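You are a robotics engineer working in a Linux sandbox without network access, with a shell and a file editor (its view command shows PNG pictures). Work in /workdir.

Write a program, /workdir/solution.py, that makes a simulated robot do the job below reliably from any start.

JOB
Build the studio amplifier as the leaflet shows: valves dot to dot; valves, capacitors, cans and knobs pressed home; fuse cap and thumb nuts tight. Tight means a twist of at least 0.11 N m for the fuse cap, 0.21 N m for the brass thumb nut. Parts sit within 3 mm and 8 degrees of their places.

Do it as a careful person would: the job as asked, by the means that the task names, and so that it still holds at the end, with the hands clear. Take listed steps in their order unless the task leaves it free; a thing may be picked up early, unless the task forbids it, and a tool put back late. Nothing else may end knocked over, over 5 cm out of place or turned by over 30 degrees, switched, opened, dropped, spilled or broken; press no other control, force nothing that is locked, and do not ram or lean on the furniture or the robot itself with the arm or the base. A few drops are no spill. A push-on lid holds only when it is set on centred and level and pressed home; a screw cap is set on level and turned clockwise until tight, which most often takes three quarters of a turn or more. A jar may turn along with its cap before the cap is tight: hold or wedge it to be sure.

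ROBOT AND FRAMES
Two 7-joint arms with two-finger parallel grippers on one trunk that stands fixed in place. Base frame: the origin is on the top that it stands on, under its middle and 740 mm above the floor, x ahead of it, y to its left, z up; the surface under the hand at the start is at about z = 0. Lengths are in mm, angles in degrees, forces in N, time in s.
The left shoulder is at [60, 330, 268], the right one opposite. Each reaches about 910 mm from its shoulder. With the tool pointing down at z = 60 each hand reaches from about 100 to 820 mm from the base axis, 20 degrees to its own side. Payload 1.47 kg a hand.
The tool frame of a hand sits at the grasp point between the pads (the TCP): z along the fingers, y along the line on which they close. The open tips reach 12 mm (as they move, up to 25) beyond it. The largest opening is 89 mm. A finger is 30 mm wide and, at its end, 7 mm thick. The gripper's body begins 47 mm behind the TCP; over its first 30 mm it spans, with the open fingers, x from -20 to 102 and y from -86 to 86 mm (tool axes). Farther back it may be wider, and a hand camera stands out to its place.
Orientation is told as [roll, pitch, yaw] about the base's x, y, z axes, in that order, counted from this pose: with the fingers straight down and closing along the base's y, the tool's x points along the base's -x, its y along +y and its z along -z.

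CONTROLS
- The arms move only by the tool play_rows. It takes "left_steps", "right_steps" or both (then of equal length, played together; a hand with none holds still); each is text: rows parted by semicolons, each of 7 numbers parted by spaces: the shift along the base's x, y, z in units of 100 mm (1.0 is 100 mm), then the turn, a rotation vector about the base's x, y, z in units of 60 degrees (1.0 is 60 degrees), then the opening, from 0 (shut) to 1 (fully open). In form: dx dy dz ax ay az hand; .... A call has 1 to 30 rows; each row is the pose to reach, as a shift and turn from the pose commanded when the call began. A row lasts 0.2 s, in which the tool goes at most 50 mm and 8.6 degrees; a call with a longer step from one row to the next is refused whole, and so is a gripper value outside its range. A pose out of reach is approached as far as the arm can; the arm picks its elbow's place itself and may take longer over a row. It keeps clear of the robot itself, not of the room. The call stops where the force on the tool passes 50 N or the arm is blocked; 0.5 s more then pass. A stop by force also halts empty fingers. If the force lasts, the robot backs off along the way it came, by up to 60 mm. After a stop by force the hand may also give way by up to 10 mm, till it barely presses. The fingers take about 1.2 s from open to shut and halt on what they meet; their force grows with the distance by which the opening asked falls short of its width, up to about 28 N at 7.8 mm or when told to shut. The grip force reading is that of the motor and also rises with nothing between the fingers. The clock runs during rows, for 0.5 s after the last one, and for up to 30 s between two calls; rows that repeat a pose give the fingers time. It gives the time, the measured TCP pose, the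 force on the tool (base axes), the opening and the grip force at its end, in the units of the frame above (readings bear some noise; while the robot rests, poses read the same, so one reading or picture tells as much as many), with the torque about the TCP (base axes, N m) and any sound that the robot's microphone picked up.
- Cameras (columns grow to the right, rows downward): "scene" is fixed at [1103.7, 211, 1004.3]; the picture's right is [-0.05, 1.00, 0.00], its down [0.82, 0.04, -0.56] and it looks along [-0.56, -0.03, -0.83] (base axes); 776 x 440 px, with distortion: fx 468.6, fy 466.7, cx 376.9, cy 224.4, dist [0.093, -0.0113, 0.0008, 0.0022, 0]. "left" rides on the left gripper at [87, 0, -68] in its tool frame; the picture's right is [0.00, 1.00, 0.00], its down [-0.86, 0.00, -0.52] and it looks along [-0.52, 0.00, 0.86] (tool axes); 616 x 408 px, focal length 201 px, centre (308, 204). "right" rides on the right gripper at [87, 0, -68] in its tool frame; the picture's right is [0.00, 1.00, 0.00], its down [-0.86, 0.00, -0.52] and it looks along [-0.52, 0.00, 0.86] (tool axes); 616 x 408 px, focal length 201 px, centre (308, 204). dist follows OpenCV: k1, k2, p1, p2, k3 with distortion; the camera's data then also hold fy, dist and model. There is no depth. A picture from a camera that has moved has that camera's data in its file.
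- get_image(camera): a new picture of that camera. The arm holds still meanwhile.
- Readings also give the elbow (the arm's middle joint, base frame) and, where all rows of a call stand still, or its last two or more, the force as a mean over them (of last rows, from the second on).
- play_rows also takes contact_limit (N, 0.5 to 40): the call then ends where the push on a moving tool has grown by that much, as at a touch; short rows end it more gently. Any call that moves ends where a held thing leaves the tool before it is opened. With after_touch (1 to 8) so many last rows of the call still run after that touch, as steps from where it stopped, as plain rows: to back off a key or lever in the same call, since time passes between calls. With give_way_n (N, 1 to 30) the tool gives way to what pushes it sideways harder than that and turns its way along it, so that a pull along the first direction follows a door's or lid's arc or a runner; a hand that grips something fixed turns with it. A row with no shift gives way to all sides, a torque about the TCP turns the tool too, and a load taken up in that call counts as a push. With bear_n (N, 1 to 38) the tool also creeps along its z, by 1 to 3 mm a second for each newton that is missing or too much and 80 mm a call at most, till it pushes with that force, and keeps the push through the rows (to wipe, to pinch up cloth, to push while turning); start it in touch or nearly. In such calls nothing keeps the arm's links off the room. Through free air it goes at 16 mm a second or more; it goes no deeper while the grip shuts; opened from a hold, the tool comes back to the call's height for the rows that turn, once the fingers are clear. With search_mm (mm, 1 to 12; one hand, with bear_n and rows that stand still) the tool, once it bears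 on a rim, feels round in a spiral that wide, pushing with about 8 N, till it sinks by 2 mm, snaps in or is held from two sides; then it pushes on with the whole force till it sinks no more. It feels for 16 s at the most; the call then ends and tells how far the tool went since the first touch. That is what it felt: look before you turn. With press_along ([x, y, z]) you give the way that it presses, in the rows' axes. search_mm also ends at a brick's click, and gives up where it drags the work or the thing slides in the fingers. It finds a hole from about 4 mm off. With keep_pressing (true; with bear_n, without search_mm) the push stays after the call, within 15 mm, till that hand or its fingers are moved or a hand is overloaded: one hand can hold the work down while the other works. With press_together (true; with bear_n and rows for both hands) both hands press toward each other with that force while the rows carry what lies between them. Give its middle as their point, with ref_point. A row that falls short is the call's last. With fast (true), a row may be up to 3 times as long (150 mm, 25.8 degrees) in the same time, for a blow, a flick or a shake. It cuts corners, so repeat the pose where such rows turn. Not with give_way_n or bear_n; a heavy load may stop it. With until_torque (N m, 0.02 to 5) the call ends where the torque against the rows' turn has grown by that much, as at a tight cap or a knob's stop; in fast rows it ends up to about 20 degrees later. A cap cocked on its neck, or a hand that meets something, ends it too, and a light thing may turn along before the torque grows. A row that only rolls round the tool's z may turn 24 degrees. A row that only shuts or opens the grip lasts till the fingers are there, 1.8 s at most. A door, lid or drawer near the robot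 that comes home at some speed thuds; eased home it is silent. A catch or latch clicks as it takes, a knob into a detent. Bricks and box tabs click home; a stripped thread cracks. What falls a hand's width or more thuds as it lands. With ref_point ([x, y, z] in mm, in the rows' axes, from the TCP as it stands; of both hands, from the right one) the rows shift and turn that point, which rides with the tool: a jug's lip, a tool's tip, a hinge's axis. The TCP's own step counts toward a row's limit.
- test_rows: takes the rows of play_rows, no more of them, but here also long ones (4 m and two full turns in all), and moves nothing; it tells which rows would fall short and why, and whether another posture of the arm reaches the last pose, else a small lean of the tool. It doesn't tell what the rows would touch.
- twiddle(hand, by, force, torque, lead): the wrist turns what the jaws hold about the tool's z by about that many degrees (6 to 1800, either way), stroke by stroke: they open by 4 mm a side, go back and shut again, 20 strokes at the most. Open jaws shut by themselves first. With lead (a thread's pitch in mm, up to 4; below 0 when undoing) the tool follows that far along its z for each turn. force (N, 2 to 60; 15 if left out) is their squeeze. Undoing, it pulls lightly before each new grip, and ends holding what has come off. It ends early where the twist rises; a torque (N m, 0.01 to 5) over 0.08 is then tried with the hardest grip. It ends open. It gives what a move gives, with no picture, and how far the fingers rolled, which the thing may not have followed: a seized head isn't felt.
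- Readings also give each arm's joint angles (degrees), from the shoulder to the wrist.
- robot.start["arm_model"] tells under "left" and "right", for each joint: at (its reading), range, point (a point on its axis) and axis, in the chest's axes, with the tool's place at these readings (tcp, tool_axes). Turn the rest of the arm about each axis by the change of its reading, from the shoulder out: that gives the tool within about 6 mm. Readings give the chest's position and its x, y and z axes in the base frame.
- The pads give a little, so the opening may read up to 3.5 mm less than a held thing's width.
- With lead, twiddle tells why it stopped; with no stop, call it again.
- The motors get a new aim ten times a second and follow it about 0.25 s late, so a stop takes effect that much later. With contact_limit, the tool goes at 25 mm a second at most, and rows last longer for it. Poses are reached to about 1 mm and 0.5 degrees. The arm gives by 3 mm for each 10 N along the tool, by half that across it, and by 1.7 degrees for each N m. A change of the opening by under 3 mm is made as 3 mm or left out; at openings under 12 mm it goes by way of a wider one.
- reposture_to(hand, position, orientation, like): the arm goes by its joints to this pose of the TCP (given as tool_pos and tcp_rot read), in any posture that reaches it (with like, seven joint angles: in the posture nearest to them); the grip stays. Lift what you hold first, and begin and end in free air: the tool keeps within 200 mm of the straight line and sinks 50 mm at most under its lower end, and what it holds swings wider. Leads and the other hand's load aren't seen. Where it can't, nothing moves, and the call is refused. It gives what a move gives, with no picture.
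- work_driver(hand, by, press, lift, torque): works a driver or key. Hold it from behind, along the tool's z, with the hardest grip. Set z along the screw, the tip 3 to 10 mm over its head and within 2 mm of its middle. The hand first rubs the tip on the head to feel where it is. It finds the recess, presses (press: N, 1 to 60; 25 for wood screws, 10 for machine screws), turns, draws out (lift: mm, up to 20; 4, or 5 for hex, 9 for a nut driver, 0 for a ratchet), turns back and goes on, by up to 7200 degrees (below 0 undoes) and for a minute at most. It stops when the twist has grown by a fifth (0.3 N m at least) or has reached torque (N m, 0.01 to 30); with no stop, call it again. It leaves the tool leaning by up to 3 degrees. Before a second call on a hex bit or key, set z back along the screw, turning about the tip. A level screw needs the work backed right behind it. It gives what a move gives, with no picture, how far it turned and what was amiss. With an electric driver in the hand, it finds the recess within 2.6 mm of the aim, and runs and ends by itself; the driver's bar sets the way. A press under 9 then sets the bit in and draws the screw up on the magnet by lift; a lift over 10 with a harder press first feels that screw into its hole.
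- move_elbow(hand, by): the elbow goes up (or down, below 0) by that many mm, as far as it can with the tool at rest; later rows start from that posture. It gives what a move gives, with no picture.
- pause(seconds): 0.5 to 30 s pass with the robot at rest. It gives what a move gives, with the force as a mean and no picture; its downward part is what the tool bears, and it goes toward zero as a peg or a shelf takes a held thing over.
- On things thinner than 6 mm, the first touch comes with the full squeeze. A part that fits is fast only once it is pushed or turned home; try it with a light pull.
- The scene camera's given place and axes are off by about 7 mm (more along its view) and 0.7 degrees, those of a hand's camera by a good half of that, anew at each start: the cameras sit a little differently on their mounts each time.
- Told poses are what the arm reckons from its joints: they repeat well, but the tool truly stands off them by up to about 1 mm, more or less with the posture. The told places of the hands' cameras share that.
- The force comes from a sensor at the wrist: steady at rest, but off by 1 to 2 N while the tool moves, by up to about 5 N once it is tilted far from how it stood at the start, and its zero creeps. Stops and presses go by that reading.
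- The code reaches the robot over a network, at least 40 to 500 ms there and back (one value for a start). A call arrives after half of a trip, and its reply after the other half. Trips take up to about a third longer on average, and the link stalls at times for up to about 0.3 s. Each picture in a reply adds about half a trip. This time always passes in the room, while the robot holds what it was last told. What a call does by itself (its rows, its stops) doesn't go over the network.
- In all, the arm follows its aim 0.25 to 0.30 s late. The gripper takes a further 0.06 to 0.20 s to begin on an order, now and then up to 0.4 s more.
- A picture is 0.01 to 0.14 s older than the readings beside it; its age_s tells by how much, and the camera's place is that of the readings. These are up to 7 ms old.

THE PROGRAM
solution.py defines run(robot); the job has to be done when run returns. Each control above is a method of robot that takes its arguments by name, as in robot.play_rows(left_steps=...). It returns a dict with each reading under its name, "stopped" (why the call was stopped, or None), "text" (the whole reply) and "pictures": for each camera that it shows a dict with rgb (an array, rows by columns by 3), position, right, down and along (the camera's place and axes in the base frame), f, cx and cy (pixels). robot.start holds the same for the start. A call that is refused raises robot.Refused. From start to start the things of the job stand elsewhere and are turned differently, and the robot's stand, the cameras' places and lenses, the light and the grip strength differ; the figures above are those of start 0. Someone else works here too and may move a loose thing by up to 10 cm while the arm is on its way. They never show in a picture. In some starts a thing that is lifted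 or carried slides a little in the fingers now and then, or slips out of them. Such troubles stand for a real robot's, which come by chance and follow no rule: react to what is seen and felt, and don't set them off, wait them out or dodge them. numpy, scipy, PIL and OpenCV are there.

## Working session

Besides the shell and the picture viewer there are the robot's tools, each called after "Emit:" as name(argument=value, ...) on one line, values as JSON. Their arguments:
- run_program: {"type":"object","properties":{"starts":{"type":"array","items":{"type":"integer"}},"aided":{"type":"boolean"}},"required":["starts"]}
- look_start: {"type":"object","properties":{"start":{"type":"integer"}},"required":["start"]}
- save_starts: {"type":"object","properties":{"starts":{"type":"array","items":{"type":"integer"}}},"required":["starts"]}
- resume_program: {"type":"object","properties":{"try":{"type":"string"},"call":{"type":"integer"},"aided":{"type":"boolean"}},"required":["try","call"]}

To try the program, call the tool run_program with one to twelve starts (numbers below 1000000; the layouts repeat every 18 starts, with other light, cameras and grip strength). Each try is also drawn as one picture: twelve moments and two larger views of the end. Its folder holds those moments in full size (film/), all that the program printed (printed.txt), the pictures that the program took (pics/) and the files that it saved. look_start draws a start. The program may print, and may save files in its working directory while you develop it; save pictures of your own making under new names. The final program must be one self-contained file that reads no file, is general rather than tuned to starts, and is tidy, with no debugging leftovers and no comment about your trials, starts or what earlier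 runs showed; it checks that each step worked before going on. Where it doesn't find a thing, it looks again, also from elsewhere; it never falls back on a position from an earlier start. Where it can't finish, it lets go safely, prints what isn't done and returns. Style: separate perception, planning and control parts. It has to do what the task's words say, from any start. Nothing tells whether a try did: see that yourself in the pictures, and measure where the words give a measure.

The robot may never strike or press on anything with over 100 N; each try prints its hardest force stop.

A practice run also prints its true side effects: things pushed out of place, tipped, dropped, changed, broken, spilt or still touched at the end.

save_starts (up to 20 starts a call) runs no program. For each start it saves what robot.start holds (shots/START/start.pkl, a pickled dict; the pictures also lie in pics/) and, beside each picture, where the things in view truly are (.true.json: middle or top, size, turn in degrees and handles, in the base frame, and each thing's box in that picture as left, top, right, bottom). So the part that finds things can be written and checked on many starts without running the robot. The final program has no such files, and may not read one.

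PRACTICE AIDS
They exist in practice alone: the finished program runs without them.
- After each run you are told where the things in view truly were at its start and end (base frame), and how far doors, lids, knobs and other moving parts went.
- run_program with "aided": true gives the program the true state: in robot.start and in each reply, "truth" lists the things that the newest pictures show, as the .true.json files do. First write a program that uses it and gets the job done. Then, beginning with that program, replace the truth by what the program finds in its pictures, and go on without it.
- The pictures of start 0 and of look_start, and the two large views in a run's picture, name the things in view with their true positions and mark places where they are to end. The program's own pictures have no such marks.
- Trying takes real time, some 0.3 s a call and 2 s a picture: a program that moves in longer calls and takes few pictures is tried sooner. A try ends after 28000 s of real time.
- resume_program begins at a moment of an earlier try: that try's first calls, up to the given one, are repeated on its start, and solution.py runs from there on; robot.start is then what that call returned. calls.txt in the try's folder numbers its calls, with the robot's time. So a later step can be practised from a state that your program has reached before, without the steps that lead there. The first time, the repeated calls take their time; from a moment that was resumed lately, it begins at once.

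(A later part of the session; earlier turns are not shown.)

```bash
cd /workdir; cat src/80_fitter.py
```

```text
# ======================================================================================================================
# Control: handling the parts
# ======================================================================================================================

TRIAL_FORCE, FULL_FORCE = 18, 37
PECKS = [(0, 0, 0), (2.5, 0, 0), (-2.5, 0, 0), (0, 0, 7), (0, 0, -7),      # ahead, aside and turned
         (1.2, 2.2, 0), (-1.2, -2.2, 0), (1.2, -2.2, 0), (-1.2, 2.2, 0)]


class Fitter:
    """Takes parts from where they are and puts them in their sockets."""

    def __init__(self, arms, scout, bench):
        self.arms, self.scout, self.bench = arms, scout, bench
        self.source = None       # the part that was last picked up, as it lay before

    def fit(self, kind, at):
        """Puts a part of this kind in its socket, by way of a tray if it has to be taken anew."""
        socket, handling = socket_for(kind, at, self.bench), HANDLING[kind]
        for _ in range(8):
            hand, spot = self.fetch(kind, socket)
            if spot is socket:
                break
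            self.put_down(hand, spot)
        else:
            raise Setback(f"the {kind.name} cannot be taken so that it fits")
        if kind.keyed and not hand.load.oriented:
            self.scout.read_key(hand)
        if handling.snaps:
            self.press_in(hand, socket)
        else:
            self.set_in(hand, socket)
            if handling.torque:
                self.screw_down(hand, socket)
            hand.release()
        with suppress(Setback):
            hand.withdraw()
        if kind is FUSE and self.scout.finds_holder_empty(hand):
            raise Setback("the fuse is not in its holder")
        self.bench.fitted.append(Part(kind, pose_of((*at, handling.home))))

    def fetch(self, kind, socket):
        """Picks up a part of this kind; returns the hand that has it and the place to which it can take it."""
        for _ in range(6):
            part, grasp = self.choose(kind, socket)
            hand, planned = self.arms.use(grasp.side), part.pose
            if isinstance(grasp, Shove):
                self.shove(hand, part, grasp)
                continue
            try:
                self.arms.go(hand, backed(planned @ grasp.grip, STANDOFF), grasp.opening)
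                if not self.scout.confirm(part, hand.view()):
                    if not self.scout.examine(part):
                        self.scout.take_stock([part.middle])
                elif pose_gap(planned @ grasp.grip, part.pose @ grasp.grip) < 6:
                    self.pick(hand, part, grasp)
                    return hand, grasp.place
            except Setback:
                part.failed += (grasp,)
                raise
        raise Setback(f"the {kind.name} is never where it was seen")

    def choose(self, kind, socket):
        """The part of this kind to take (one that is in the way, else one that is easy to take) and the grasp for it;
        if none can be taken, a shove that frees one."""
        bench = self.bench
        home = nearest_side(bench.tray_of(kind).pose[:3, 3])
        linkages = {side: self.arms.hands[side].linkage for side in sorted(SHOULDERS, key=lambda side: side != home)}
        parts = [part for part in bench.loose if part.kind is kind]
        if not parts:
            raise Impasse(f"the {kind.name} is nowhere to be found")
        for part in sorted(parts, key=lambda part: (bench.ground(part.middle[None])[0] < PLATE, not part.upright)):
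            if (part.doubtful or not part.examined and kind.marked_on("side", "top")) and not self.scout.examine(part):
                raise Setback(f"the {kind.name} was not where it had been seen")
            grasp = plan_move(part, socket, bench, linkages)
            if grasp:
                return part, grasp
        for part in parts:
            shove = not part.failed and plan_shove(part, bench, linkages)
            if shove:
                return part, shove
            part.failed = ()
            part.doubt()
        raise Setback(f"no {kind.name} can be got at")

    def shove(self, hand, part, shove):
        """Pushes a part along with the shut fingers till it is in the open or meets something."""
        self.arms.go(hand, backed(shove.start, STANDOFF), 0)
        hand.grip(0)
        part.doubt()
        if not hand.touch(shove.start, 6, stride=5):
            hand.touch(shove.end, 4, stride=4)
            way = unit((shove.end - shove.start)[:3, 3])
            part.pose = shifted(part.pose, max(0, (hand.pose - shove.start)[:3, 3] @ way - SHOVE_GAP) * way)
            hand.touch(shifted(hand.pose, -3 * way), 4)
        hand.withdraw()

    def pick(self, hand, part, grasp):
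        tool = part.pose @ grasp.grip
        hand.line(backed(tool, STANDOFF - 15))
        if abs(hand.opening - grasp.opening) > 3:
            hand.grip(grasp.opening)
        if hand.touch(tool, 6, stride=5) and hand.off(tool) > 2:
            part.doubt()
            raise Setback(f"the hand met something on its way to the {part.kind.name}")
        hand.settle(tool, 0.8)
        if not hand.take(replace(part, pose=inverse(grasp.grip), examined=part.examined and part.upright, failed=())):
            hand.grip(grasp.opening)
            part.doubt()
            if len(part.failed) > 1:
                self.bench.loose.remove(part)
            raise Setback(f"the fingers missed the {part.kind.name}")
        self.bench.loose.remove(part)
        self.source = part
        hand.line(shifted(hand.pose, STANDOFF * Z), 15)

    def aim(self, hand, spot, height, angle):
        """The tool's pose that has the held part's foot at this height over its place."""
        return spot.pose(height, angle) @ inverse(hand.load.pose)

    def bring(self, hand, spot):
        """Carries the held part high over its place and makes sure of that; returns which way round it goes in."""
        low = spot.seat + STANDOFF
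        high = max(low, *(shape.top + 15 for shape in spot.fixture.shapes))
        for _ in range(3):
            solids = self.arms.obstacles(hand)
            angle = plan_turn(hand.linkage, hand.pose, hand.load, spot, solids)
            if angle is None:
                raise Setback(f"there is no room to put the {hand.load.kind.name} in as it is held")
            tools = [self.aim(hand, spot, height, angle) for height in np.linspace(low, high, 4)]
            self.arms.go(hand, tools[max(np.flatnonzero(hand.linkage.posture_for(tools)[1]), default=0)])
            planned = self.aim(hand, spot, spot.seat, angle)
            found = self.scout.line_up(hand, spot, 6, sidestep=58 * (hand.load.kind is GUARD))
            if not found and spot.fixture is self.bench.chassis:
                self.scout.locate_chassis(hand, spot.fixture.pose)
            elif pose_gap(planned, self.aim(hand, spot, spot.seat, angle)) < 7:
                break
        if HANDLING[hand.load.kind].torque and spot.fixture is self.bench.chassis:
            back = turning_room(hand.linkage, hand.joints, planned, spot.pose(0)[:3, 3], 1, hand.opening + 9, solids)
            hand.roll(hand.held.pose[:3, 3], back)
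            angle += back
        return angle

    def lower(self, hand, spot, angle):
        """Lines the held part up by sight just over its place, and lowers it till it touches."""
        if hand.touch(self.aim(hand, spot, spot.clear + 9, angle), 6, stride=5):
            raise Setback(f"something is in the {hand.load.kind.name}'s way")
        self.scout.line_up(hand, spot, 2)
        hand.settle(self.aim(hand, spot, spot.clear + 6, angle))
        hand.tare()
        if spot.clear - spot.strands < 30 or not hand.touch(self.aim(hand, spot, spot.strands + 8, angle), 3, stride=5):
            hand.touch(self.aim(hand, spot, spot.seat - 3, angle), 3)

    def raise_off(self, hand, spot):
        """Lifts the held part off its place; tells whether it came away freely."""
        return not hand.touch(shifted(hand.pose, (spot.clear + 9 - hand.foot_height) * Z), 10, stride=5)

    def set_in(self, hand, spot):
        """Sets the held part in a place that takes it without force."""
        angle = self.bring(hand, spot)
        for turned in (0, 0.5, -0.5):
            self.lower(hand, spot, angle + turned)
            if not spot.takes(hand.foot_height) and hand.load.kind is GUARD:
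                hand.nestle(6)
            elif not spot.takes(hand.foot_height):
                hand.search(8, 3)
            if spot.takes(hand.foot_height):
                return angle
            self.raise_off(hand, spot)
        raise Setback(f"the {hand.load.kind.name} finds no way in")

    def put_down(self, hand, spot):
        angle = self.set_in(hand, spot)
        part = replace(hand.load, pose=spot.pose(spot.seat, angle))
        self.leave(hand, part.rested(min(spot.seat, self.bench.ground(part.middle[None])[0])))

    def leave(self, hand, part):
        """Lets go of the held part, which should come to rest as given."""
        part.oriented &= part.upright
        part.doubt()
        self.bench.loose.append(part)
        hand.release(12)
        hand.withdraw()

    def press(self, hand, socket, foot, sunk=False):
        """Presses harder and harder on a part whose foot is this far below the hand, turning it the way its key urges.
        The full force is used only once the part sinks; tells whether it did."""
        axes, start, force = hand.pose[:3, :3], hand.pose[2, 3], 3
        for _ in range(14):
            force = min(force + 5, FULL_FORCE if sunk else TRIAL_FORCE)
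            hand.push(force, axes)
            height = hand.pose[2, 3] - foot
            sunk = sunk or start - hand.pose[2, 3] > 3.5 or socket.takes(height)
            stalled = force == (FULL_FORCE if sunk else TRIAL_FORCE) and abs(hand.twist) < (0.15 if sunk else 0.06)
            if hand.snapped or stalled or height < socket.seat - 4:
                break
            axes = turn(Z, np.clip((3.5 if sunk else 10) * hand.twist, -1.3, 1.3)) @ axes
        hand.push(2, axes)
        return sunk

    def press_in(self, hand, socket):
        """Presses the held part home, trying a little to the side or turned if it finds no way in."""
        kind, angle = hand.load.kind, self.bring(hand, socket)
        for ahead, aside, turned in PECKS:
            self.lower(hand, socket.beside(turn(Z, heading_of(hand.pose)) @ (ahead, aside, 0)), angle + turned * kind.keyed)
            sunk = hand.snapped or self.press(hand, socket, hand.pose[2, 3] - hand.foot_height)
            if sunk and not hand.snapped:
                self.scout.check_load(hand, hand.view())
            if hand.snapped or sunk and socket.takes(hand.foot_height - 2) or not self.raise_off(hand, socket):
                break
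        else:
            hand.load.examined = hand.load.oriented = False
            raise Setback(f"the {kind.name} finds no way in")
        standing = Part(kind, socket.pose(max(hand.foot_height, socket.seat), angle), examined=True)
        hand.release()
        if not hand.snapped:
            self.bench.loose.append(standing)
            self.press_on(hand, kind, socket)
            self.bench.loose.remove(standing)
        elif kind is KNOB:
            self.true_up(hand, Part(kind, socket.pose(socket.seat)))

    def press_on(self, hand, kind, socket):
        """Presses with the shut fingers on a part that stands in its socket."""
        def tips_at(height):
            return pose_of(socket.pose(height + kind.height)[:3, 3] - fingertip(0) * hand.pose[:3, 2], hand.pose[:3, :3])

        hand.withdraw(60)
        hand.line(tips_at(socket.strands + 15))
        hand.grip(0)
        hand.tare()
        hand.touch(tips_at(socket.seat - 3), 3)
        foot = tips_at(socket.seat)[2, 3] - socket.seat
        self.press(hand, socket, foot, sunk=True)
        if not hand.snapped and abs(hand.pose[2, 3] - foot - socket.seat) > 1.5:
            raise Setback(f"the {kind.name} does not go home")

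    def true_up(self, hand, knob):
        """Turns a knob that has been pressed home till its pointer stands right."""
        centre = knob.pose[:3, 3]
        for _ in range(2):
            error = self.scout.read_pointer(hand, knob)
            if abs(error) < 5.5:
                return
            spin = heading_of(inverse(spun(knob.pose, error)) @ hand.pose)
            hand.roll(centre, 22.5 - spin % 45)
            hand.grip(0)
            hand.roll(centre, -error, 2, until_torque=0.25)
            hand.release()

    def screw_down(self, hand, socket):
        """Turns the held part clockwise, stroke by stroke, till it has been felt to be tight twice running."""
        kind, solids = hand.load.kind, self.arms.obstacles(hand)
        handling, centre = HANDLING[kind], (socket.pose(0)[:3, 3] + hand.held.pose[:3, 3]) / 2 * (1, 1, 0)
        turned = stops = 0
        for _ in range(40):
            room, before = turning_room(hand.linkage, hand.joints, hand.pose, centre, -1, kind.width + 9, solids), hand.pose
            stopped = hand.roll(centre, -room, 8 if stops else 20, bear_n=4, until_torque=handling.torque)
            turned += (heading_of(before) - heading_of(hand.pose) + 30) % 360 - 30
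            cocked = stopped and turned < handling.thread / 2
            if cocked:
                hand.roll(centre, 60)
                turned -= 60
            stops = stops + 1 if stopped and not cocked else 0
            if stops == 2:
                return
            if turned > 1.3 * handling.thread + 400:
                break
            height = np.interp(turned, (0, handling.thread), (handling.seat, handling.home))
            centre = self.shift_grip(hand, centre + height * Z, 60 if stops else 300, solids) * (1, 1, 0)
        if hand.touch(shifted(hand.pose, 12 * Z), 9):
            hand.release()
            raise Impasse(f"the {kind.name} does not come tight")
        self.source.examined = hand.load.examined = False
        raise Setback(f"the {kind.name} does not take the thread")

    def shift_grip(self, hand, foot, most, solids):
        """Lets go of a part that stands on its thread, turns back and takes it again; returns where it was felt."""
        kind = hand.load.kind
        hand.release()
        tool = pose_of(foot) @ grip_on(kind, heading_of(hand.pose))
        hand.line(shifted(tool, 3 * Z))
        back = min(most, turning_room(hand.linkage, hand.joints, tool, foot, 1, kind.width + 9, solids))
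        hand.roll(foot, back, 23)
        hand.settle(swung(tool, turn(Z, back), foot), 0.7)
        before = hand.pose
        if not hand.take(Part(kind, inverse(grip_on(kind, 0)))):
            hand.grip(kind.width + 9)
            raise Setback(f"the {kind.name} is gone from its thread")
        closing = before[:3, 1]
        return foot + closing * (closing @ (hand.pose[:3, 3] - foot)) * 0.7

    def recover(self):
        """After a setback, frees the hands and finds out where things are."""
        for hand in self.arms.hands.values():
            if hand.load and not hand.holds(hand.load):
                lost, hand.load = hand.held.middle, None
                hand.withdraw(max(TRAVEL_HEIGHT - hand.pose[2, 3], 10))
                self.scout.take_stock([lost, self.source.middle])
            elif hand.load:
                self.put_back(hand)
            elif hand.pose[2, 3] < TRAVEL_HEIGHT - 40:
                hand.withdraw()
        self.scout.take_stock()

    def put_back(self, hand):
        """Stands the held part on a tray, or else lays it where it came from."""
        bench, part = self.bench, self.source
        hand.line(shifted(hand.pose, max(200 - hand.foot_height, 0) * Z), 15)
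        self.scout.check_load(hand, hand.view())
        for spot in standing_places(hand.held, bench):
            if plan_turn(hand.linkage, hand.pose, hand.load, spot, self.arms.obstacles(hand)) is not None:
                try:
                    return self.put_down(hand, spot)
                except Setback:
                    if not (hand.load and hand.holds(hand.load)):
                        raise
        tool = part.pose @ inverse(hand.load.pose)
        self.arms.go(hand, shifted(tool, STANDOFF * Z))
        hand.touch(shifted(tool, -2 * Z), 3, stride=4)
        self.leave(hand, hand.held)
```

```bash
cd /workdir; for d in runs/01[0-5]_start*; do s=${d##*start}; echo "$d L$((s%18)) $(grep -h FIXTURES $d/log.txt | head -1| sed 's/array//g' | tr -s ' ' | cut -c1-170) $(grep -h 'FOUND valve guard' $d/log.txt|head -1)"; done | sort -k2,2V
```

```text
runs/010_start54 L0 FIXTURES [([399.4, 138.6, 0. , 45. , 0. ]), ([ 184. , -117.6, 0. , 41.8, 0. ]), ([681.9, 331.7, 0. , 37.1, 0. ])] missing [] FOUND valve guard 0.57 [614.3 421.   30.5] 
runs/012_start72 L0 FIXTURES [([399.2, 138.5, 0. , 45.3, 0. ]), ([ 184.1, -117.9, 0. , 41.6, 0. ]), ([681.7, 332. , 0. , 37.4, 0. ])] missing [] FOUND valve guard 0.57 [613.2 420.7  30.5] 
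runs/014_start90 L0 FIXTURES [([399.8, 138.9, 0. , 45. , 0. ]), ([ 185.6, -118.2, 0. , 42.1, 0. ]), ([ 682.9, 332. , 0. , -142.9, 0. ])] missing [] FOUND valve guard 0.64 [614.9 421.6  30.5] 
runs/015_start108 L0 FIXTURES [([398.8, 138.2, 0. , 44.7, 0. ]), ([ 183. , -119.3, 0. , 41.9, 0. ]), ([681.3, 331.3, 0. , 36.8, 0. ])] missing [] FOUND valve guard 0.44 [614.3 421.2  30.5] 
runs/010_start55 L1 FIXTURES [([413.3, 120.9, 0. , 51. , 0. ]), ([ 202.7, -118.7, 0. , 44.4, 0. ]), ([ 691.7, 353. , 0. , -143. , 0. ])] missing [] FOUND valve guard 0.58 [624.  442.7  30.5] 
runs/012_start73 L1 FIXTURES [([414.2, 121.5, 0. , 51.1, 0. ]), ([ 202.8, -117.6, 0. , 44.5, 0. ]), ([ 692.6, 353.9, 0. , -143. , 0. ])] missing [] FOUND valve guard 0.55 [624.7 443.4  30.5] 
runs/014_start91 L1 FIXTURES [([413.2, 119.3, 0. , 51. , 0. ]), ([ 202.1, -119.9, 0. , 44.3, 0. ]), ([691.5, 351.4, 0. , 37. , 0. ])] missing [] FOUND valve guard 0.53 [623.9 441.   30.5] 
runs/015_start109 L1 FIXTURES [([413.3, 120.8, 0. , 51.1, 0. ]), ([ 203.6, -117.8, 0. , 44.5, 0. ]), ([ 692. , 352.8, 0. , -142.9, 0. ])] missing [] FOUND valve guard 0.62 [624.3 442.1  30.5] 
runs/010_start56 L2 FIXTURES [([399.3, 136.4, 0. , 44.9, 0. ]), ([ 207.5, -117.7, 0. , 45. , 0. ]), ([ 659.8, 366.2, 0. , -142.2, 0. ])] missing [] FOUND valve guard 0.59 [590.8 454.9  30.5] 
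runs/012_start74 L2 FIXTURES [([398.9, 138.5, 0. , 45.1, 0. ]), ([ 208. , -115.3, 0. , 44.6, 0. ]), ([658.7, 368.6, 0. , 38. , 0. ])] missing [] FOUND valve guard 0.51 [589.8 456.7  30.5] 
runs/014_start92 L2 FIXTURES [([399.9, 137.4, 0. , 44.5, 0. ]), ([ 208.1, -117.8, 0. , 45. , 0. ]), ([ 659.4, 368.3, 0. , -142.6, 0. ])] missing [] FOUND valve guard 0.45 [591.1 457.3  30.5] 
runs/015_start110 L2 FIXTURES [([398.8, 137.3, 0. , 44.9, 0. ]), ([ 208.3, -117.7, 0. , 45. , 0. ]), ([658.9, 367.7, 0. , 37.8, 0. ])] missing [] FOUND valve guard 0.64 [589.8 456.3  30.5] 
runs/010_start57 L3 FIXTURES [([400.4, 137.3, 0. , 44.8, 0. ]), ([ 206.2, -110.8, 0. , 43.7, 0. ]), ([648.4, 356.7, 0. , 53.7, 0. ])] missing [] FOUND valve guard 0.51 [557.9 423.2  30.5] 
runs/012_start75 L3 FIXTURES [([399.3, 138.3, 0. , 45. , 0. ]), ([ 205.7, -109.9, 0. , 43.5, 0. ]), ([647.2, 356.9, 0. , 53.8, 0. ])] missing [] FOUND valve guard 0.55 [556.5 423.   30.5] 
runs/014_start93 L3 FIXTURES [([399.4, 137.4, 0. , 44.9, 0. ]), ([ 205.7, -110.2, 0. , 43.7, 0. ]), ([ 647.4, 356.7, 0. , -126.2, 0. ])] missing [] FOUND valve guard 0.54 [557.  423.3  30.5] 
runs/015_start111 L3 FIXTURES [([400.9, 136.1, 0. , 45. , 0. ]), ([ 206.3, -111. , 0. , 43.7, 0. ]), ([ 648.8, 355.4, 0. , -126. , 0. ])] missing [] FOUND valve guard 0.45 [558.3 421.9  30.5] 
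runs/010_start58 L4 FIXTURES [([399.3, 135.8, 0. , 44.6, 0. ]), ([ 194.2, -132.1, 0. , 44.9, 0. ]), ([ 631.5, 344.6, 0. , -133.1, 0. ])] missing [] FOUND valve guard 0.51 [549.5 421.6  30.5] 
runs/011_start4 L4  
runs/012_start76 L4 FIXTURES [([399.4, 137.6, 0. , 45.1, 0. ]), ([ 194.7, -130.5, 0. , 44.9, 0. ]), ([631.1, 347. , 0. , 47.3, 0. ])] missing [] FOUND valve guard 0.54 [548.5 423.1  30.5] 
runs/014_start94 L4 FIXTURES [([400.4, 137.3, 0. , 44.8, 0. ]), ([ 195.2, -130.8, 0. , 44.7, 0. ]), ([632.1, 346.5, 0. , 47. , 0. ])] missing [] FOUND valve guard 0.53 [550.  423.   30.5] 
runs/015_start112 L4 FIXTURES [([399.6, 138.2, 0. , 44.7, 0. ]), ([ 194.2, -130.6, 0. , 45. , 0. ]), ([633.8, 306. , 0. , 136.9, 0. ])] missing [] FOUND valve guard 0.24 [552.1 428.4  10.5] 
runs/010_start59 L5 FIXTURES [([400.1, 137.2, 0. , 45. , 0. ]), ([ 194.7, -107.1, 0. , 40.9, 0. ]), ([646.7, 366.9, 0. , 43. , 0. ])] missing [] FOUND valve guard 0.56 [570.1 448.8  30.5] 
runs/011_start5 L5  
runs/012_start77 L5 FIXTURES [([399.6, 137. , 0. , 45. , 0. ]), ([ 194.5, -106.4, 0. , 40.5, 0. ]), ([646.2, 366.4, 0. , 43.1, 0. ])] missing [] FOUND valve guard 0.60 [569.2 448.2  30.5] 
runs/014_start95 L5 FIXTURES [([399. , 138.6, 0. , 44.8, 0. ]), ([ 194.7, -105.1, 0. , 40.4, 0. ]), ([645.9, 367.9, 0. , 42.9, 0. ])] missing [] FOUND valve guard 0.54 [569.1 450.   30.5] 
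runs/015_start113 L5 FIXTURES [([398.5, 137.4, 0. , 45. , 0. ]), ([ 193.9, -106.8, 0. , 40.6, 0. ]), ([ 645. , 366.8, 0. , -137. , 0. ])] missing [] FOUND valve guard 0.55 [568.4 448.7  30.5] 
runs/010_start60 L6 FIXTURES [([397.4, 137.1, 0. , 44.7, 0. ]), ([ 198.5, -104.9, 0. , 45.3, 0. ]), ([676.5, 361.1, 0. , 30.3, 0. ])] missing [] FOUND valve guard 0.53 [619.7 458.1  30.5] 
runs/013_start78 L6 FIXTURES [([398.5, 137.6, 0. , 45. , 0. ]), ([ 199.6, -105. , 0. , 45.3, 0. ]), ([ 677. , 362.5, 0. , -149.3, 0. ])] missing [] FOUND valve guard 0.59 [619.5 458.8  30.5] 
runs/014_start96 L6 FIXTURES [([400.1, 137.9, 0. , 44.8, 0. ]), ([ 199.8, -103.9, 0. , 45.3, 0. ]), ([678.5, 362.7, 0. , 30.5, 0. ])] missing [] FOUND valve guard 0.51 [621.6 459.3  30.5] 
runs/010_start61 L7 FIXTURES [([400.5, 138.1, 0. , 44.7, 0. ]), ([ 212.8, -112.1, 0. , 41.8, 0. ]), ([673.4, 375.4, 0. , 40.1, 0. ])] missing [] FOUND valve guard 0.60 [600.8 461.2  30.5] 
runs/013_start79 L7 FIXTURES [([399.1, 137.3, 0. , 45.1, 0. ]), ([ 212.1, -113.1, 0. , 41.8, 0. ]), ([671.8, 374.2, 0. , 40.6, 0. ])] missing [] FOUND valve guard 0.56 [598.8 458.8  30.5] 
runs/014_start97 L7 FIXTURES [([399.1, 137.9, 0. , 45. , 0. ]), ([ 211.2, -112.2, 0. , 41.7, 0. ]), ([671.7, 375.1, 0. , 40.5, 0. ])] missing [] FOUND valve guard 0.61 [598.8 460.1  30.5] 
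runs/010_start62 L8 FIXTURES [([400.6, 138.1, 0. , 45.1, 0. ]), ([ 207.9, -116.5, 0. , 44.7, 0. ]), ([ 678.4, 360. , 0. , -123. , 0. ])] missing [] FOUND valve guard 0.59 [584.  420.9  30.5] 
runs/013_start80 L8 FIXTURES [([400.1, 136.5, 0. , 45.1, 0. ]), ([ 208. , -117.2, 0. , 45. , 0. ]), ([ 678.5, 358.2, 0. , -123. , 0. ])] missing [] FOUND valve guard 0.45 [584.4 419.4  30.5] 
runs/014_start98 L8 FIXTURES [([398.9, 138.5, 0. , 44.8, 0. ]), ([ 207.5, -116. , 0. , 44.6, 0. ]), ([ 676.6, 359.9, 0. , -123.3, 0. ])] missing [] FOUND valve guard 0.50 [582.8 421.6  30.5] 
runs/010_start63 L9 FIXTURES [([398.6, 137.3, 0. , 44.9, 0. ]), ([ 204.2, -104.8, 0. , 42.1, 0. ]), ([689.4, 353.8, 0. , 43.6, 0. ])] missing [] FOUND valve guard 0.60 [611.8 435.1  30.5] 
runs/013_start81 L9  
runs/014_start99 L9 FIXTURES [([398.7, 138.4, 0. , 44.9, 0. ]), ([ 204.1, -104. , 0. , 42.1, 0. ]), ([ 689.4, 354.9, 0. , -136.4, 0. ])] missing [] FOUND valve guard 0.58 [612.  436.1  30.5] 
runs/010_start64 L10 FIXTURES [([399.8, 137.7, 0. , 44.8, 0. ]), ([ 195.5, -124.6, 0. , 46.6, 0. ]), ([ 662.8, 356.7, 0. , -147.6, 0. ])] missing [] FOUND valve guard 0.58 [602.3 451.6  30.5] 
runs/013_start82 L10 FIXTURES [([400.2, 137.5, 0. , 44.5, 0. ]), ([ 195.7, -124.6, 0. , 46.7, 0. ]), ([663.2, 356.6, 0. , 32.1, 0. ])] missing [] FOUND valve guard 0.58 [603.4 451.8  30.5] 
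runs/014_start100 L10 FIXTURES [([399.2, 137.5, 0. , 45. , 0. ]), ([ 194.4, -124.6, 0. , 46.4, 0. ]), ([ 661.7, 356.7, 0. , -147.3, 0. ])] missing ['capacitor'] FOUND valve guard 0.60 [601.1 451.3  30.5] 
runs/010_start65 L11 FIXTURES [([399.9, 137.1, 0. , 45. , 0. ]), ([ 208.9, -117.5, 0. , 45.1, 0. ]), ([655.6, 332.4, 0. , 41. , 0. ])] missing [] FOUND valve guard 0.55 [582.1 417.2  30.5] 
runs/013_start83 L11  
runs/014_start101 L11 FIXTURES [([398.9, 138.1, 0. , 44.9, 0. ]), ([ 207.8, -115.9, 0. , 44.9, 0. ]), ([654.8, 333.2, 0. , 40.9, 0. ])] missing [] FOUND valve guard 0.56 [581.3 418.2  30.5] 
runs/011_start12 L12  
runs/012_start66 L12 FIXTURES [([399.5, 138.2, 0. , 44.8, 0. ]), ([ 208.8, -114.4, 0. , 42.7, 0. ]), ([702.9, 335.3, 0. , 44.3, 0. ])] missing [] FOUND valve guard 0.58 [624.4 415.8  30.5] 
runs/013_start84 L12 FIXTURES [([399.1, 137. , 0. , 44.8, 0. ]), ([ 208.1, -115.7, 0. , 42.5, 0. ]), ([702.7, 334.4, 0. , 44.3, 0. ])] missing [] FOUND valve guard 0.54 [624.3 415.2  30.5] 
runs/015_start102 L12 FIXTURES [([400. , 137.5, 0. , 44.9, 0. ]), ([ 208.1, -115.7, 0. , 42.6, 0. ]), ([702.8, 334.9, 0. , 44.4, 0. ])] missing [] FOUND valve guard 0.44 [624.7 415.1  30.5] 
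runs/012_start67 L13 FIXTURES [([401.4, 138.2, 0. , 45. , 0. ]), ([ 200.9, -116.5, 0. , 46.9, 0. ]), ([ 654.1, 391.7, 0. , -132.9, 0. ])] missing [] FOUND valve guard 0.52 [571.9 467.9  30.5] 
runs/013_start85 L13 FIXTURES [([399.4, 138.5, 0. , 45.2, 0. ]), ([ 199. , -116.3, 0. , 47.2, 0. ]), ([651.9, 392.3, 0. , 47.2, 0. ])] missing [] FOUND valve guard 0.55 [569.5 468.2  30.5] 
runs/015_start103 L13 FIXTURES [([400.2, 136.6, 0. , 45.3, 0. ]), ([ 200.5, -118.2, 0. , 47. , 0. ]), ([ 652.7, 390.2, 0. , -132.7, 0. ])] missing [] FOUND valve guard 0.50 [570.3 465.9  30.5] 
runs/012_start68 L14 FIXTURES [([399.4, 138.2, 0. , 45. , 0. ]), ([ 205.1, -114.4, 0. , 45.5, 0. ]), ([661.8, 369.7, 0. , 57.7, 0. ])] missing [] FOUND valve guard 0.48 [566.6 429.9  30.5] 
runs/013_start86 L14 FIXTURES [([400.3, 137.2, 0. , 45. , 0. ]), ([ 206.2, -115.7, 0. , 45.7, 0. ]), ([ 662.6, 368.4, 0. , -122.3, 0. ])] missing [] FOUND valve guard 0.48 [567.6 428.   30.5] 
runs/015_start104 L14 FIXTURES [([399.1, 137.9, 0. , 45. , 0. ]), ([ 205.5, -116. , 0. , 45.7, 0. ]), ([660.8, 369.3, 0. , 57.8, 0. ])] missing [] FOUND valve guard 0.48 [565.7 429.3  30.5] 
runs/012_start69 L15 FIXTURES [([399. , 137.4, 0. , 45.2, 0. ]), ([ 207.8, -116.6, 0. , 44.9, 0. ]), ([667. , 341.4, 0. , 34.2, 0. ])] missing [] FOUND valve guard 0.46 [604.  433.9  30.5] 
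runs/013_start87 L15  
runs/015_start105 L15 FIXTURES [([398.9, 138. , 0. , 44.9, 0. ]), ([ 208.7, -116. , 0. , 44.8, 0. ]), ([667.5, 342. , 0. , 33.9, 0. ])] missing [] FOUND valve guard 0.55 [604.5 435.   30.5] 
runs/012_start70 L16 FIXTURES [([433.3, 138.2, 0. , -34.7, 0. ]), ([ 209.9, -116.8, 0. , 44.9, 0. ]), ([704.9, 353.8, 0. , 32.1, 0. ])] missing [] FOUND valve guard 0.52 [645.  448.9  30.5] 
runs/013_start88 L16 FIXTURES [([433.3, 138.8, 0. , -34.5, 0. ]), ([ 209.2, -116.3, 0. , 44.9, 0. ]), ([704.9, 354.5, 0. , 32.2, 0. ])] missing [] FOUND valve guard 0.55 [645.1 449.3  30.5] 
runs/015_start106 L16 FIXTURES [([433. , 137.9, 0. , -34.6, 0. ]), ([ 208.9, -117.3, 0. , 45. , 0. ]), ([704.7, 353.8, 0. , 32.2, 0. ])] missing [] FOUND valve guard 0.46 [644.6 448.8  30.5] 
runs/012_start71 L17 FIXTURES [([398.9, 137.9, 0. , 45. , 0. ]), ([211.3, -97.6, 0. , 42. , 0. ]), ([686.4, 365.9, 0. , 34.1, 0. ])] missing [] FOUND valve guard 0.60 [623.3 458.9  30.5] 
runs/013_start89 L17 FIXTURES [([400.1, 137.9, 0. , 45.2, 0. ]), ([212. , -97.4, 0. , 41.9, 0. ]), ([687.1, 366.6, 0. , 34.4, 0. ])] missing [] FOUND valve guard 0.61 [624.  459.3  30.5] 
runs/015_start107 L17 FIXTURES [([399.3, 137.4, 0. , 45.1, 0. ]), ([211.2, -98.2, 0. , 42. , 0. ]), ([ 686.4, 365.1, 0. , -145.7, 0. ])] missing [] FOUND valve guard 0.53 [623.5 457.7  30.5] 
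```

```bash
cd /workdir; cat dr.py; cat sv.py; cat mock.py; cat devhook.py
```

```text
from dv import *
import os
KN={k.name:k for k in HANDLING}
def one(d,name,M):
    p=pickle.load(open(f'{d}/{name}','rb'));T=pose_of(*p['tool'])
    v=View(p,M[p['side']],[s.placed(T) for s in finger_solids(p['width'])+HAND_SOLIDS[:2]]);v.p=p;v.name=name;v.tool=T;v.side=p['side'];return v
def mounts(d):
    M={}
    for f in sorted(glob.glob(d+'/p[0-9]*again*.pkl')):
        s={'l':'left','r':'right'}[os.path.basename(f).split('_')[1]]
        if s not in M: p=pickle.load(open(f,'rb'));M[s]=Mount(p['error'],p['white'])
    return M
def bench_of(p):
    b=Bench()
    for top,holes,pose in p['fixtures']:
        if top>30: b.chassis=CHASSIS.at(pose)
        else: m=VALVE_TRAY if holes else SMALL_TRAY;b.trays[m]=m.at(pose)
    b.loose=[Part(KN[k],P) for k,P in p['loose']];b.fitted=[Part(KN[k],P) for k,P in p['fitted']]
    return b
def sets():
    for f in sorted(glob.glob('/workdir/runs/013_*/again*.pkl')):
        yield os.path.dirname(f),pickle.load(open(f,'rb')),f[-6:-4]
def again_views(d,A,M):
    V=[]
    for a,b in A['pairs']:
        v=one(d,a,M);v.earlier=one(d,b,M);V.append(v)
    return V
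def drops():
    for d in sorted(glob.glob('/workdir/runs/013_*')):
        if os.path.exists(d+'/drops.pkl'):
            M=mounts(d)
            for i,r in enumerate(pickle.load(open(d+'/drops.pkl','rb'))):
                r.update(d=d,id=f'{d[-2:]}.{i}',M=M,K=KN[r['kind']]);yield r
def closeups(r): return [one(r['d'],n,r['M']) for n in r['views']]
LAB=pickle.load(open('/workdir/labels.pkl','rb')) if os.path.exists('/workdir/labels.pkl') else {}
def links(d):
    st=pickle.load(open(d+'/start.pkl','rb'))
    return {s:Linkage(st['arm_model'][s],np.array(st['chest position'])) for s in SHOULDERS}
def free_socket(K,b):
    for k,at in STEPS:
        if k is K and not any(q.kind is K and norm(q.pose[:2,3]-at)<5 for q in b.fitted): return socket_for(K,at,b)
def home_links(K,b,L):
    home=nearest_side(b.tray_of(K).pose[:3,3]);return {s:L[s] for s in sorted(L,key=lambda s:s!=home)}
def say(g,so):
    if not g: return 'NONE'
    return f"{g.side[0]} pitch{angle_between(g.grip[:3,2],-Z):.0f} cost{g.cost:.0f} "+('socket' if g.place is so else 'stand' if g.place.axes[2,2]>.5 else 'lie')
def say(g,so,K=None):
    if not g: return 'NONE'
    if not hasattr(g,'grip'): return f'SHOVE {g}'
    s=f"{g.side[0]} pitch{angle_between(g.grip[:3,2],-Z):.0f} open{g.opening:.0f} cost{g.cost:.0f} "
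    return s+('socket' if g.place is so else f'tilt{angle_between(g.place.axes[:,2],Z):.0f} seat{g.place.seat:.0f} at{np.round(g.place.pose(0)[:2,3])}')+(' endwise' if abs(g.grip[2,1])>.7 else '')
def plot(b,q,extra=(),half=110,size=300):
    c=q.middle;g=np.linspace(-half,half,size);P=np.stack(np.meshgrid(c[0]+g,c[1]-g),-1);P=np.dstack([P,np.zeros((size,size))])
    def height(S):
        h=np.zeros((size,size))
        for s in S:
            if norm(s.pose[:2,3]-c[:2])<half*1.5+norm(s.half): h=np.maximum(h,np.nan_to_num(1e5*(1-s.entry(np.r_[c[:2],1e5],P)),neginf=0))
        return h
    h=height(b.obstacles(without=q));im=np.dstack([255-np.clip(h*1.3,0,230)]*3).astype(np.uint8)
    im[height(q.solids)>0]=(255,80,80)
    for S,col in extra: m=height(S)>0;im[m]=im[m]//2+np.array(col)//2
    return np.ascontiguousarray(im)
"survey regression: finds the parts again from the recorded survey views"
from dr import *
import re,resource
D=[d for d in sorted(glob.glob('/workdir/runs/01[023]_*')) if len(glob.glob(d+'/p[0-9]*.pkl'))>30]
D=[d for d in D if not sys.argv[3:] or d[-2:] in sys.argv[3:]]
for d in D[int(sys.argv[1])::int(sys.argv[2])]:
    fs=sorted(glob.glob(d+'/p[0-9]*.pkl'));M={};t=time.time()
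    for f in fs:
        s={'l':'left','r':'right'}[os.path.basename(f).split('_')[1]]
        if s not in M and 'survey' not in f: p=pickle.load(open(f,'rb'));M[s]=Mount(p['error'],p['white'])
    if len(M)<2: continue
    ref=bench_of(pickle.load(open([f for f in fs if 'survey' not in f][0],'rb')));b=Bench();b.chassis=ref.chassis;out=[]
    for side,m in(('right',VALVE_TRAY),('left',SMALL_TRAY)):
        V=[one(d,os.path.basename(f),M) for f in fs if f'_{side[0]}_survey' in f][1:]
        b.trays[m]=ref.trays[m]
        g=lambda P:(lambda l:np.where(l<PLATE,l,-100))(b.ground(P))
        for q in find_parts(STOCK[m],V,b.solids(),b.trays[m].pose[:3,3],300,g): b.add(q)
    for r in ref.loose:
        c=min([q for q in b.loose if q.kind is r.kind],key=lambda q:norm(q.middle-r.middle),default=None)
        if c is None or norm(c.middle-r.middle)>3 or angle_between(c.axis,r.axis)>6: out.append(f"{r.kind.name} {'missing' if c is None else (round(norm(c.middle-r.middle)),round(angle_between(c.axis,r.axis)),round(c.score,2))} tilt{angle_between(r.axis,Z):.0f}")
    print(d[-11:],len(ref.loose),len(b.loose),'can%.2f'%min([q.score for q in b.loose if q.kind is CAN],default=0),'min%.2f'%min(q.score for q in b.loose),out,f'{time.time()-t:.0f}s {resource.getrusage(0).ru_maxrss/1e3:.0f}MB',flush=True)
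"kinematic stand-in for the robot: checks row limits, reach and the program's logic"
from lay import *
import amp
class Fake:
    class Refused(Exception): pass
    def __init__(s,st,L):
        s.start=st;s.L=L;s.t=0;s.n=0;s.pics=0;s.repo=0;s.short=0
        s.q={k:np.array(st[k+'_joint angles']) for k in L};s.T={k:L[k].forward(s.q[k][None])[0][0] for k in L};s.w={k:88.8 for k in L};s.width=0
        s.start={**st,**s.rep()}
    def rep(s,stop=None):
        r=dict(stopped=stop,text='',time_s=s.t)
        for k in s.L:
            r[k+'_tool_pos']=s.T[k][:3,3];r[k+'_tcp_rot']=Rotation.from_matrix(s.T[k][:3,:3]@FINGERS_DOWN).as_euler('xyz',degrees=True);r[k+'_joint angles']=s.q[k];r[k+'_width']=s.w[k]
            r[k+'_contact_force']=r[k+'_wrist_torque']=[0,0,0]
        return r
    def play_rows(s,left_steps=None,right_steps=None,fast=False,**kw):
        k='left' if left_steps else 'right';rows=np.array([r.split() for r in (left_steps or right_steps).split(';')],float);T0=s.T[k];prev=T0;s.n+=1;s.t+=.8
        assert len(rows)<=30
        for r in rows:
            T=pose_of(T0[:3,3]+100*r[:3],Rotation.from_rotvec(60*r[3:6],degrees=True).as_matrix()@T0[:3,:3]);rv=rotation_vector(T[:3,:3]@prev[:3,:3].T);d=norm(T[:3,3]-prev[:3,3])
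            lim=25.8 if fast else 24 if norm(np.cross(rv,T[:3,2]))<1 else 8.6
            assert d<=(150 if fast else 50) and norm(rv)<=lim,(d,rv,fast)
            q,miss=s.L[k].solve(s.q[k][None],T[None],12);s.q[k]=q[0];prev=T;s.t+=.2
            s.T[k]=T if miss[0]<3 else s.L[k].forward(q)[0][0]
        s.short+=miss[0]>=3;s.w[k]=rows[-1,6]*88.8 or s.width
        return s.rep()
    def reposture_to(s,hand,position,orientation,like):
        s.repo+=1;s.t+=3;s.q[hand]=np.array(like);s.T[hand]=pose_of(position,Rotation.from_euler('xyz',orientation,degrees=True).as_matrix()@FINGERS_DOWN);return s.rep()
ROLL=Hand.roll
def test(s):
    b,L,st=layout(s);R=Fake(st,L);arms=Arms(R,b);sc=Scout(arms,b);F=Fitter(arms,sc,b);out=[]
    for K in b.missing: b.loose.append(Part(K,b.tray_of(K).pose@pose_of((-60,100,6))))
    def view(h,p=None): R.pics+=1;R.t+=.4;return type("V",(),dict(blind=[]))()
    Hand.view=view;amp.fit_closely=amp.fit_part=lambda p,*a:replace(p,score=1);sc.finds_holder_empty=lambda h:False;amp.read_mark=lambda *a:0
    sc.confirm=lambda *a:True;sc.check_load=lambda *a:True;sc.line_up=lambda h,*a,**k:h.view() is not None
    pick=F.pick
    def mypick(h,p,g): R.width=p.kind.width;pick(h,p,g)
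    F.pick=mypick
    def touch(h,goal,f,stride=3): h.line(goal,stride);return bool(h.load) and f==3 and stride==3
    Hand.touch=touch
    def push(h,*a): h.snapped=True
    Hand.push=push;turned=[];sc.read_pointer=lambda *a:0
    def myroll(h,c,a,*x,**k):
        ROLL(h,c,a,*x,**k)
        if 'bear_n' in k:
            turned.append(-a)
            if sum(turned)>HANDLING[h.load.kind].thread: return True
    Hand.roll=myroll
    for side in('right','left'):
        h=arms.use(side);n=[len(sc.look_round(h,place(b.chassis.pose,PLATE*Z),300,50*b.chassis.pose[:3,0]))]
        n+=[len(sc.look_round(h,place(t.pose,TRAY_TOP*Z),330)) for t in b.trays.values() if nearest_side(t.pose[:3,3])==side];out.append(str(n))
    sc.take_stock()
    for K,at in STEPS:
        turned.clear();r0=R.repo
        amp.print=lambda t:out.append(f'[{K.name}: {t}]')
        if not persist(lambda:F.fit(K,at),F.recover): out.append('FAILED');break
        if turned: out.append(str(turned[:2]))
        if R.repo>r0: out.append(f'{K.name[:3]}R{R.repo-r0}')
    print(s,f't{R.t:.0f} calls{R.n} pics{R.pics} short{R.short}',*out,flush=True)
for s in map(int,sys.argv[1:]): test(s)


# ---- development only
import pickle, time, builtins, traceback, os, re
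np.set_printoptions(precision=1, suppress=True, linewidth=200)
LOG = open("log.txt", "w", buffering=1)
T0 = time.process_time()
START = int(re.findall(r"start(\d+)", os.getcwd())[-1]) if re.findall(r"start(\d+)", os.getcwd()) else -1
def log(*a): builtins.print(*a, file=LOG)
def print(*a): builtins.print(*a); log("!!", *a)
def desc(T): return np.r_[T[:3, 3], bearing(T[:3, 0]), angle_between(T[:3, 2], Z)]
TAG = ["start"]; COUNT = [0]; TRUTH = [None]; CALLS = [0]; LAST = [None]; WORLD = {}
NAMES = {CAPACITOR: "can capacitor", KNOB: "fluted knob", FUSE: "cartridge fuse"}
_call, _view = Hand.call, Hand.view
class TimeUp(Exception): pass
CAP_S = [2600]; BEFORE = [None]
def call(self, control, **kw):
    if self.reading.get("time_s", 0) > CAP_S[0]: raise TimeUp()
    if BEFORE[0]: kw = BEFORE[0](self, control, kw)
    try: rep = _call(self, control, **kw)
    except Setback as e: log("  REFUSED", control, e); raise
    CALLS[0] += 1
    if control == "get_image":
        TRUTH[0] = rep.get("truth"); return rep
    s = self.side; opts = {k: v for k, v in kw.items() if not k.endswith("_steps") and k not in ("hand", "position", "orientation", "like", "press_along")}
    n = kw.get(s + "_steps", "").count(";") + 1
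    P = self.pose
    extra = [x.split("; the commanded")[0].replace("the force on the tool changed by as much as was asked", "CONTACT").replace(" (left hand)", "").replace(" (right hand)", "") for x in rep["text"].split("\n") if not x.startswith(("left_", "right_", "time_s", "chest")) and "joints allow" not in x and "stops so far" not in x]
    o = ",".join(f"{k[:5]}={v}" if v is not True else k for k, v in opts.items())
    log(f"  #{CALLS[0]} t{rep['time_s']:.0f} {s[0]} {control[:4]}{n} {o} p{P[:3,3]} h{heading_of(P):.1f} l{angle_between(P[:3,2],-Z):.1f} F{self.value('contact_force')} T{np.round(self.value('wrist_torque'),2).tolist()} w{self.opening:.1f}" + (f" foot{self.foot_height:.1f}" if self.load else "") + (f" q{self.joints.round().astype(int)}" if kw.get('fast') or control[:4]=='repo' else '') + (f" {extra}" if extra else ""))
    return rep
def view(self, picture=None):
    picture = picture or self.call("get_image", camera=self.side)["pictures"][self.side]
    v = _view(self, picture); COUNT[0] += 1
    p = dict(picture); p.update(tool=(self.pose[:3, 3], self.pose[:3, :3]), width=self.opening, truth=TRUTH[0], side=self.side, error=self.mount.error.copy(), white=self.mount.white.copy())
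    b = WORLD.get("bench"); pack = lambda q: (q.kind.name, q.pose.copy())
    p.update(load=self.load and pack(self.held), loose=[pack(q) for q in b.loose], fitted=[pack(q) for q in b.fitted], fixtures=[(f.top, len(f.holes), f.pose.copy()) for f in b.fixtures], held=[pack(h.held) for h in WORLD["arms"].hands.values() if h.load])
    name = f"p{COUNT[0]:03d}_{self.side[0]}_{TAG[0]}.pkl"; pickle.dump(p, open(name, "wb")); v.name = name; log("  pic", name, f"call{CALLS[0]}")
    return v
Hand.call, Hand.view = call, view
def true_of(part):
    c = [t for t in TRUTH[0] or [] if t["name"] == NAMES.get(part.kind, part.kind.name)]
    return min(c, key=lambda t: norm(np.array(t["centre"]) - part.middle)) if c else None
def err(part):
    t = true_of(part)
    if not t: return f"at{desc(part.pose)}"
    return f"e{part.middle - t['centre']} yaw{wrap(bearing(part.pose[:3, 0]) - t['yaw']):.1f} tilt{angle_between(part.axis, Z):.1f}/{t['tilt']}"
def wrap_method(cls, name, before=None, after=None):
    old = getattr(cls, name)
    def new(self, *a, **k):
        if before: before(self, *a, **k)
        r = old(self, *a, **k)
        if after: after(self, r, *a, **k)
        return r
    setattr(cls, name, new)
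def tag(t): TAG[0] = t.replace(" ", "")
def spy(name):
    old = globals()[name]
    def new(*a, **k):
        r = old(*a, **k); WORLD[name] = r; return r
    globals()[name] = new
for n_ in ("fit_part", "fit_closely", "fit_held", "fit_fixture", "read_mark"): spy(n_)
def mk():
    r = WORLD.pop("read_mark", "-"); return f"mark {r if r is None or isinstance(r, str) else round(float(r), 1)}"
def fixerr(f):
    t = [t for t in TRUTH[0] or [] if "chassis" in t["name"]]
    return f"e{f.pose[:2, 3] - t[0]['centre'][:2]} yaw{bearing(f.pose[:3, 0]) - t[0]['yaw']:.2f}" if t and f.top > 30 else f"at{desc(f.pose)}"
wrap_method(Scout, "__init__", after=lambda s, r, arms, bench: WORLD.update(bench=bench, arms=arms))
wrap_method(Scout, "survey", lambda s, *a: tag("survey"), lambda s, r, *a: [log("FOUND", q.kind.name, f"{q.score:.2f}", q.middle, q.axis if not q.upright else "") for q in s.bench.loose] + [log("FIXTURES", [desc(f.pose) for f in s.bench.fixtures], "missing", [k.name for k in s.bench.missing])])
wrap_method(Scout, "locate_chassis", after=lambda s, r, h, *a, **k: log("CHASSIS", h.side, len(r), f"{WORLD['fit_fixture'].support:.2f}", fixerr(s.bench.chassis), h.mount.error[:3, 3], rotation_vector(h.mount.error[:3, :3])))
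wrap_method(Scout, "take_stock", lambda s, *a: (tag("stock"), log("STOCK", a, [k.name for k in s.bench.missing])))
wrap_method(Scout, "examine", lambda s, q: tag("examine" + q.kind.name), lambda s, r, q: log("EXAMINE", q.kind.name, r, f"{WORLD.pop('fit_closely', q).score:.2f}", err(q), desc(q.pose), mk()))
_find = find_parts
def find_parts(wanted, views, *a):
    t = time.process_time(); r = _find(wanted, views, *a)
    if TAG[0] != "survey": log("SEARCH", len(views), f"cpu{time.process_time() - t:.0f}", [(q.kind.name, round(float(q.score), 2), desc(q.pose)) for q in r])
    return r
wrap_method(Scout, "confirm", after=lambda s, r, q, v: log("CONFIRM", q.kind.name, r, f"{WORLD['fit_part'].score:.2f}", err(q), mk()))
wrap_method(Scout, "check_load", after=lambda s, r, h, v: log("LOAD", h.load.kind.name, r, f"{WORLD['fit_held'][0].score:.2f} slid{int(WORLD['fit_held'][1])}", err(h.held), mk(), "in tool", h.load.pose[:3, 3], h.load.axis * 57))
wrap_method(Scout, "line_up", lambda s, h, f, d, **k: tag(("high" if d > 3 else "hover") + h.load.kind.name), lambda s, r, h, f, d, **k: f.flat or log("LINEUP", r, f"{WORLD['fit_fixture'].support:.2f} n{WORLD['fit_fixture'].count}", fixerr(f.fixture)))
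wrap_method(Scout, "read_key", lambda s, h: tag("pins"), lambda s, r, h: log("PINS", mk(), err(h.held)))
wrap_method(Scout, "read_pointer", lambda s, h, k: tag("pointer"), lambda s, r, h, k: log("POINTER", f"{r:.1f}", err(k)))
wrap_method(Fitter, "fit", lambda s, k, at: log(f"STEP {k.name} {at} cpu{time.process_time() - T0:.0f}"))
wrap_method(Fitter, "choose", after=lambda s, r, k, so: (tag("over" + k.name), log("SHOVE", k.name, r[1].side, r[1].start[:3, 3], r[1].end[:3, 3]) if isinstance(r[1], Shove) else log("GRASP", k.name, r[1].side, f"from tilt{angle_between(r[0].axis, Z):.0f} {r[0].middle} spin{heading_of(r[1].grip):.0f} pitch{angle_between(r[1].grip[:3, 2], -Z):.0f} cost{r[1].cost:.1f} open{r[1].opening:.0f}", "socket" if r[1].place is so else f"to tilt{angle_between(r[1].place.axes[:, 2], Z):.0f} seat{r[1].place.seat:.1f} {r[1].place.pose(0)[:2, 3]}")))
wrap_method(Fitter, "recover", lambda s: log("RECOVER"))
_run = run
def run(robot):
    pickle.dump(robot.start, open("start.pkl", "wb"))
    if "SUBSETS" in globals(): STEPS[:] = [STEPS[i] for i in SUBSETS(START)]
    try: (globals().get("EXPERIMENTS", {}).get(START) or _run)(robot)
    except TimeUp: print("time cap")
    except Exception: log(traceback.format_exc()); raise
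wrap_method(Scout, "look_again", lambda s: tag("again"))
wrap_method(Scout, "finds_holder_empty", lambda s, h: tag("holder"), lambda s, r, h: log("HOLDER empty", r))
```

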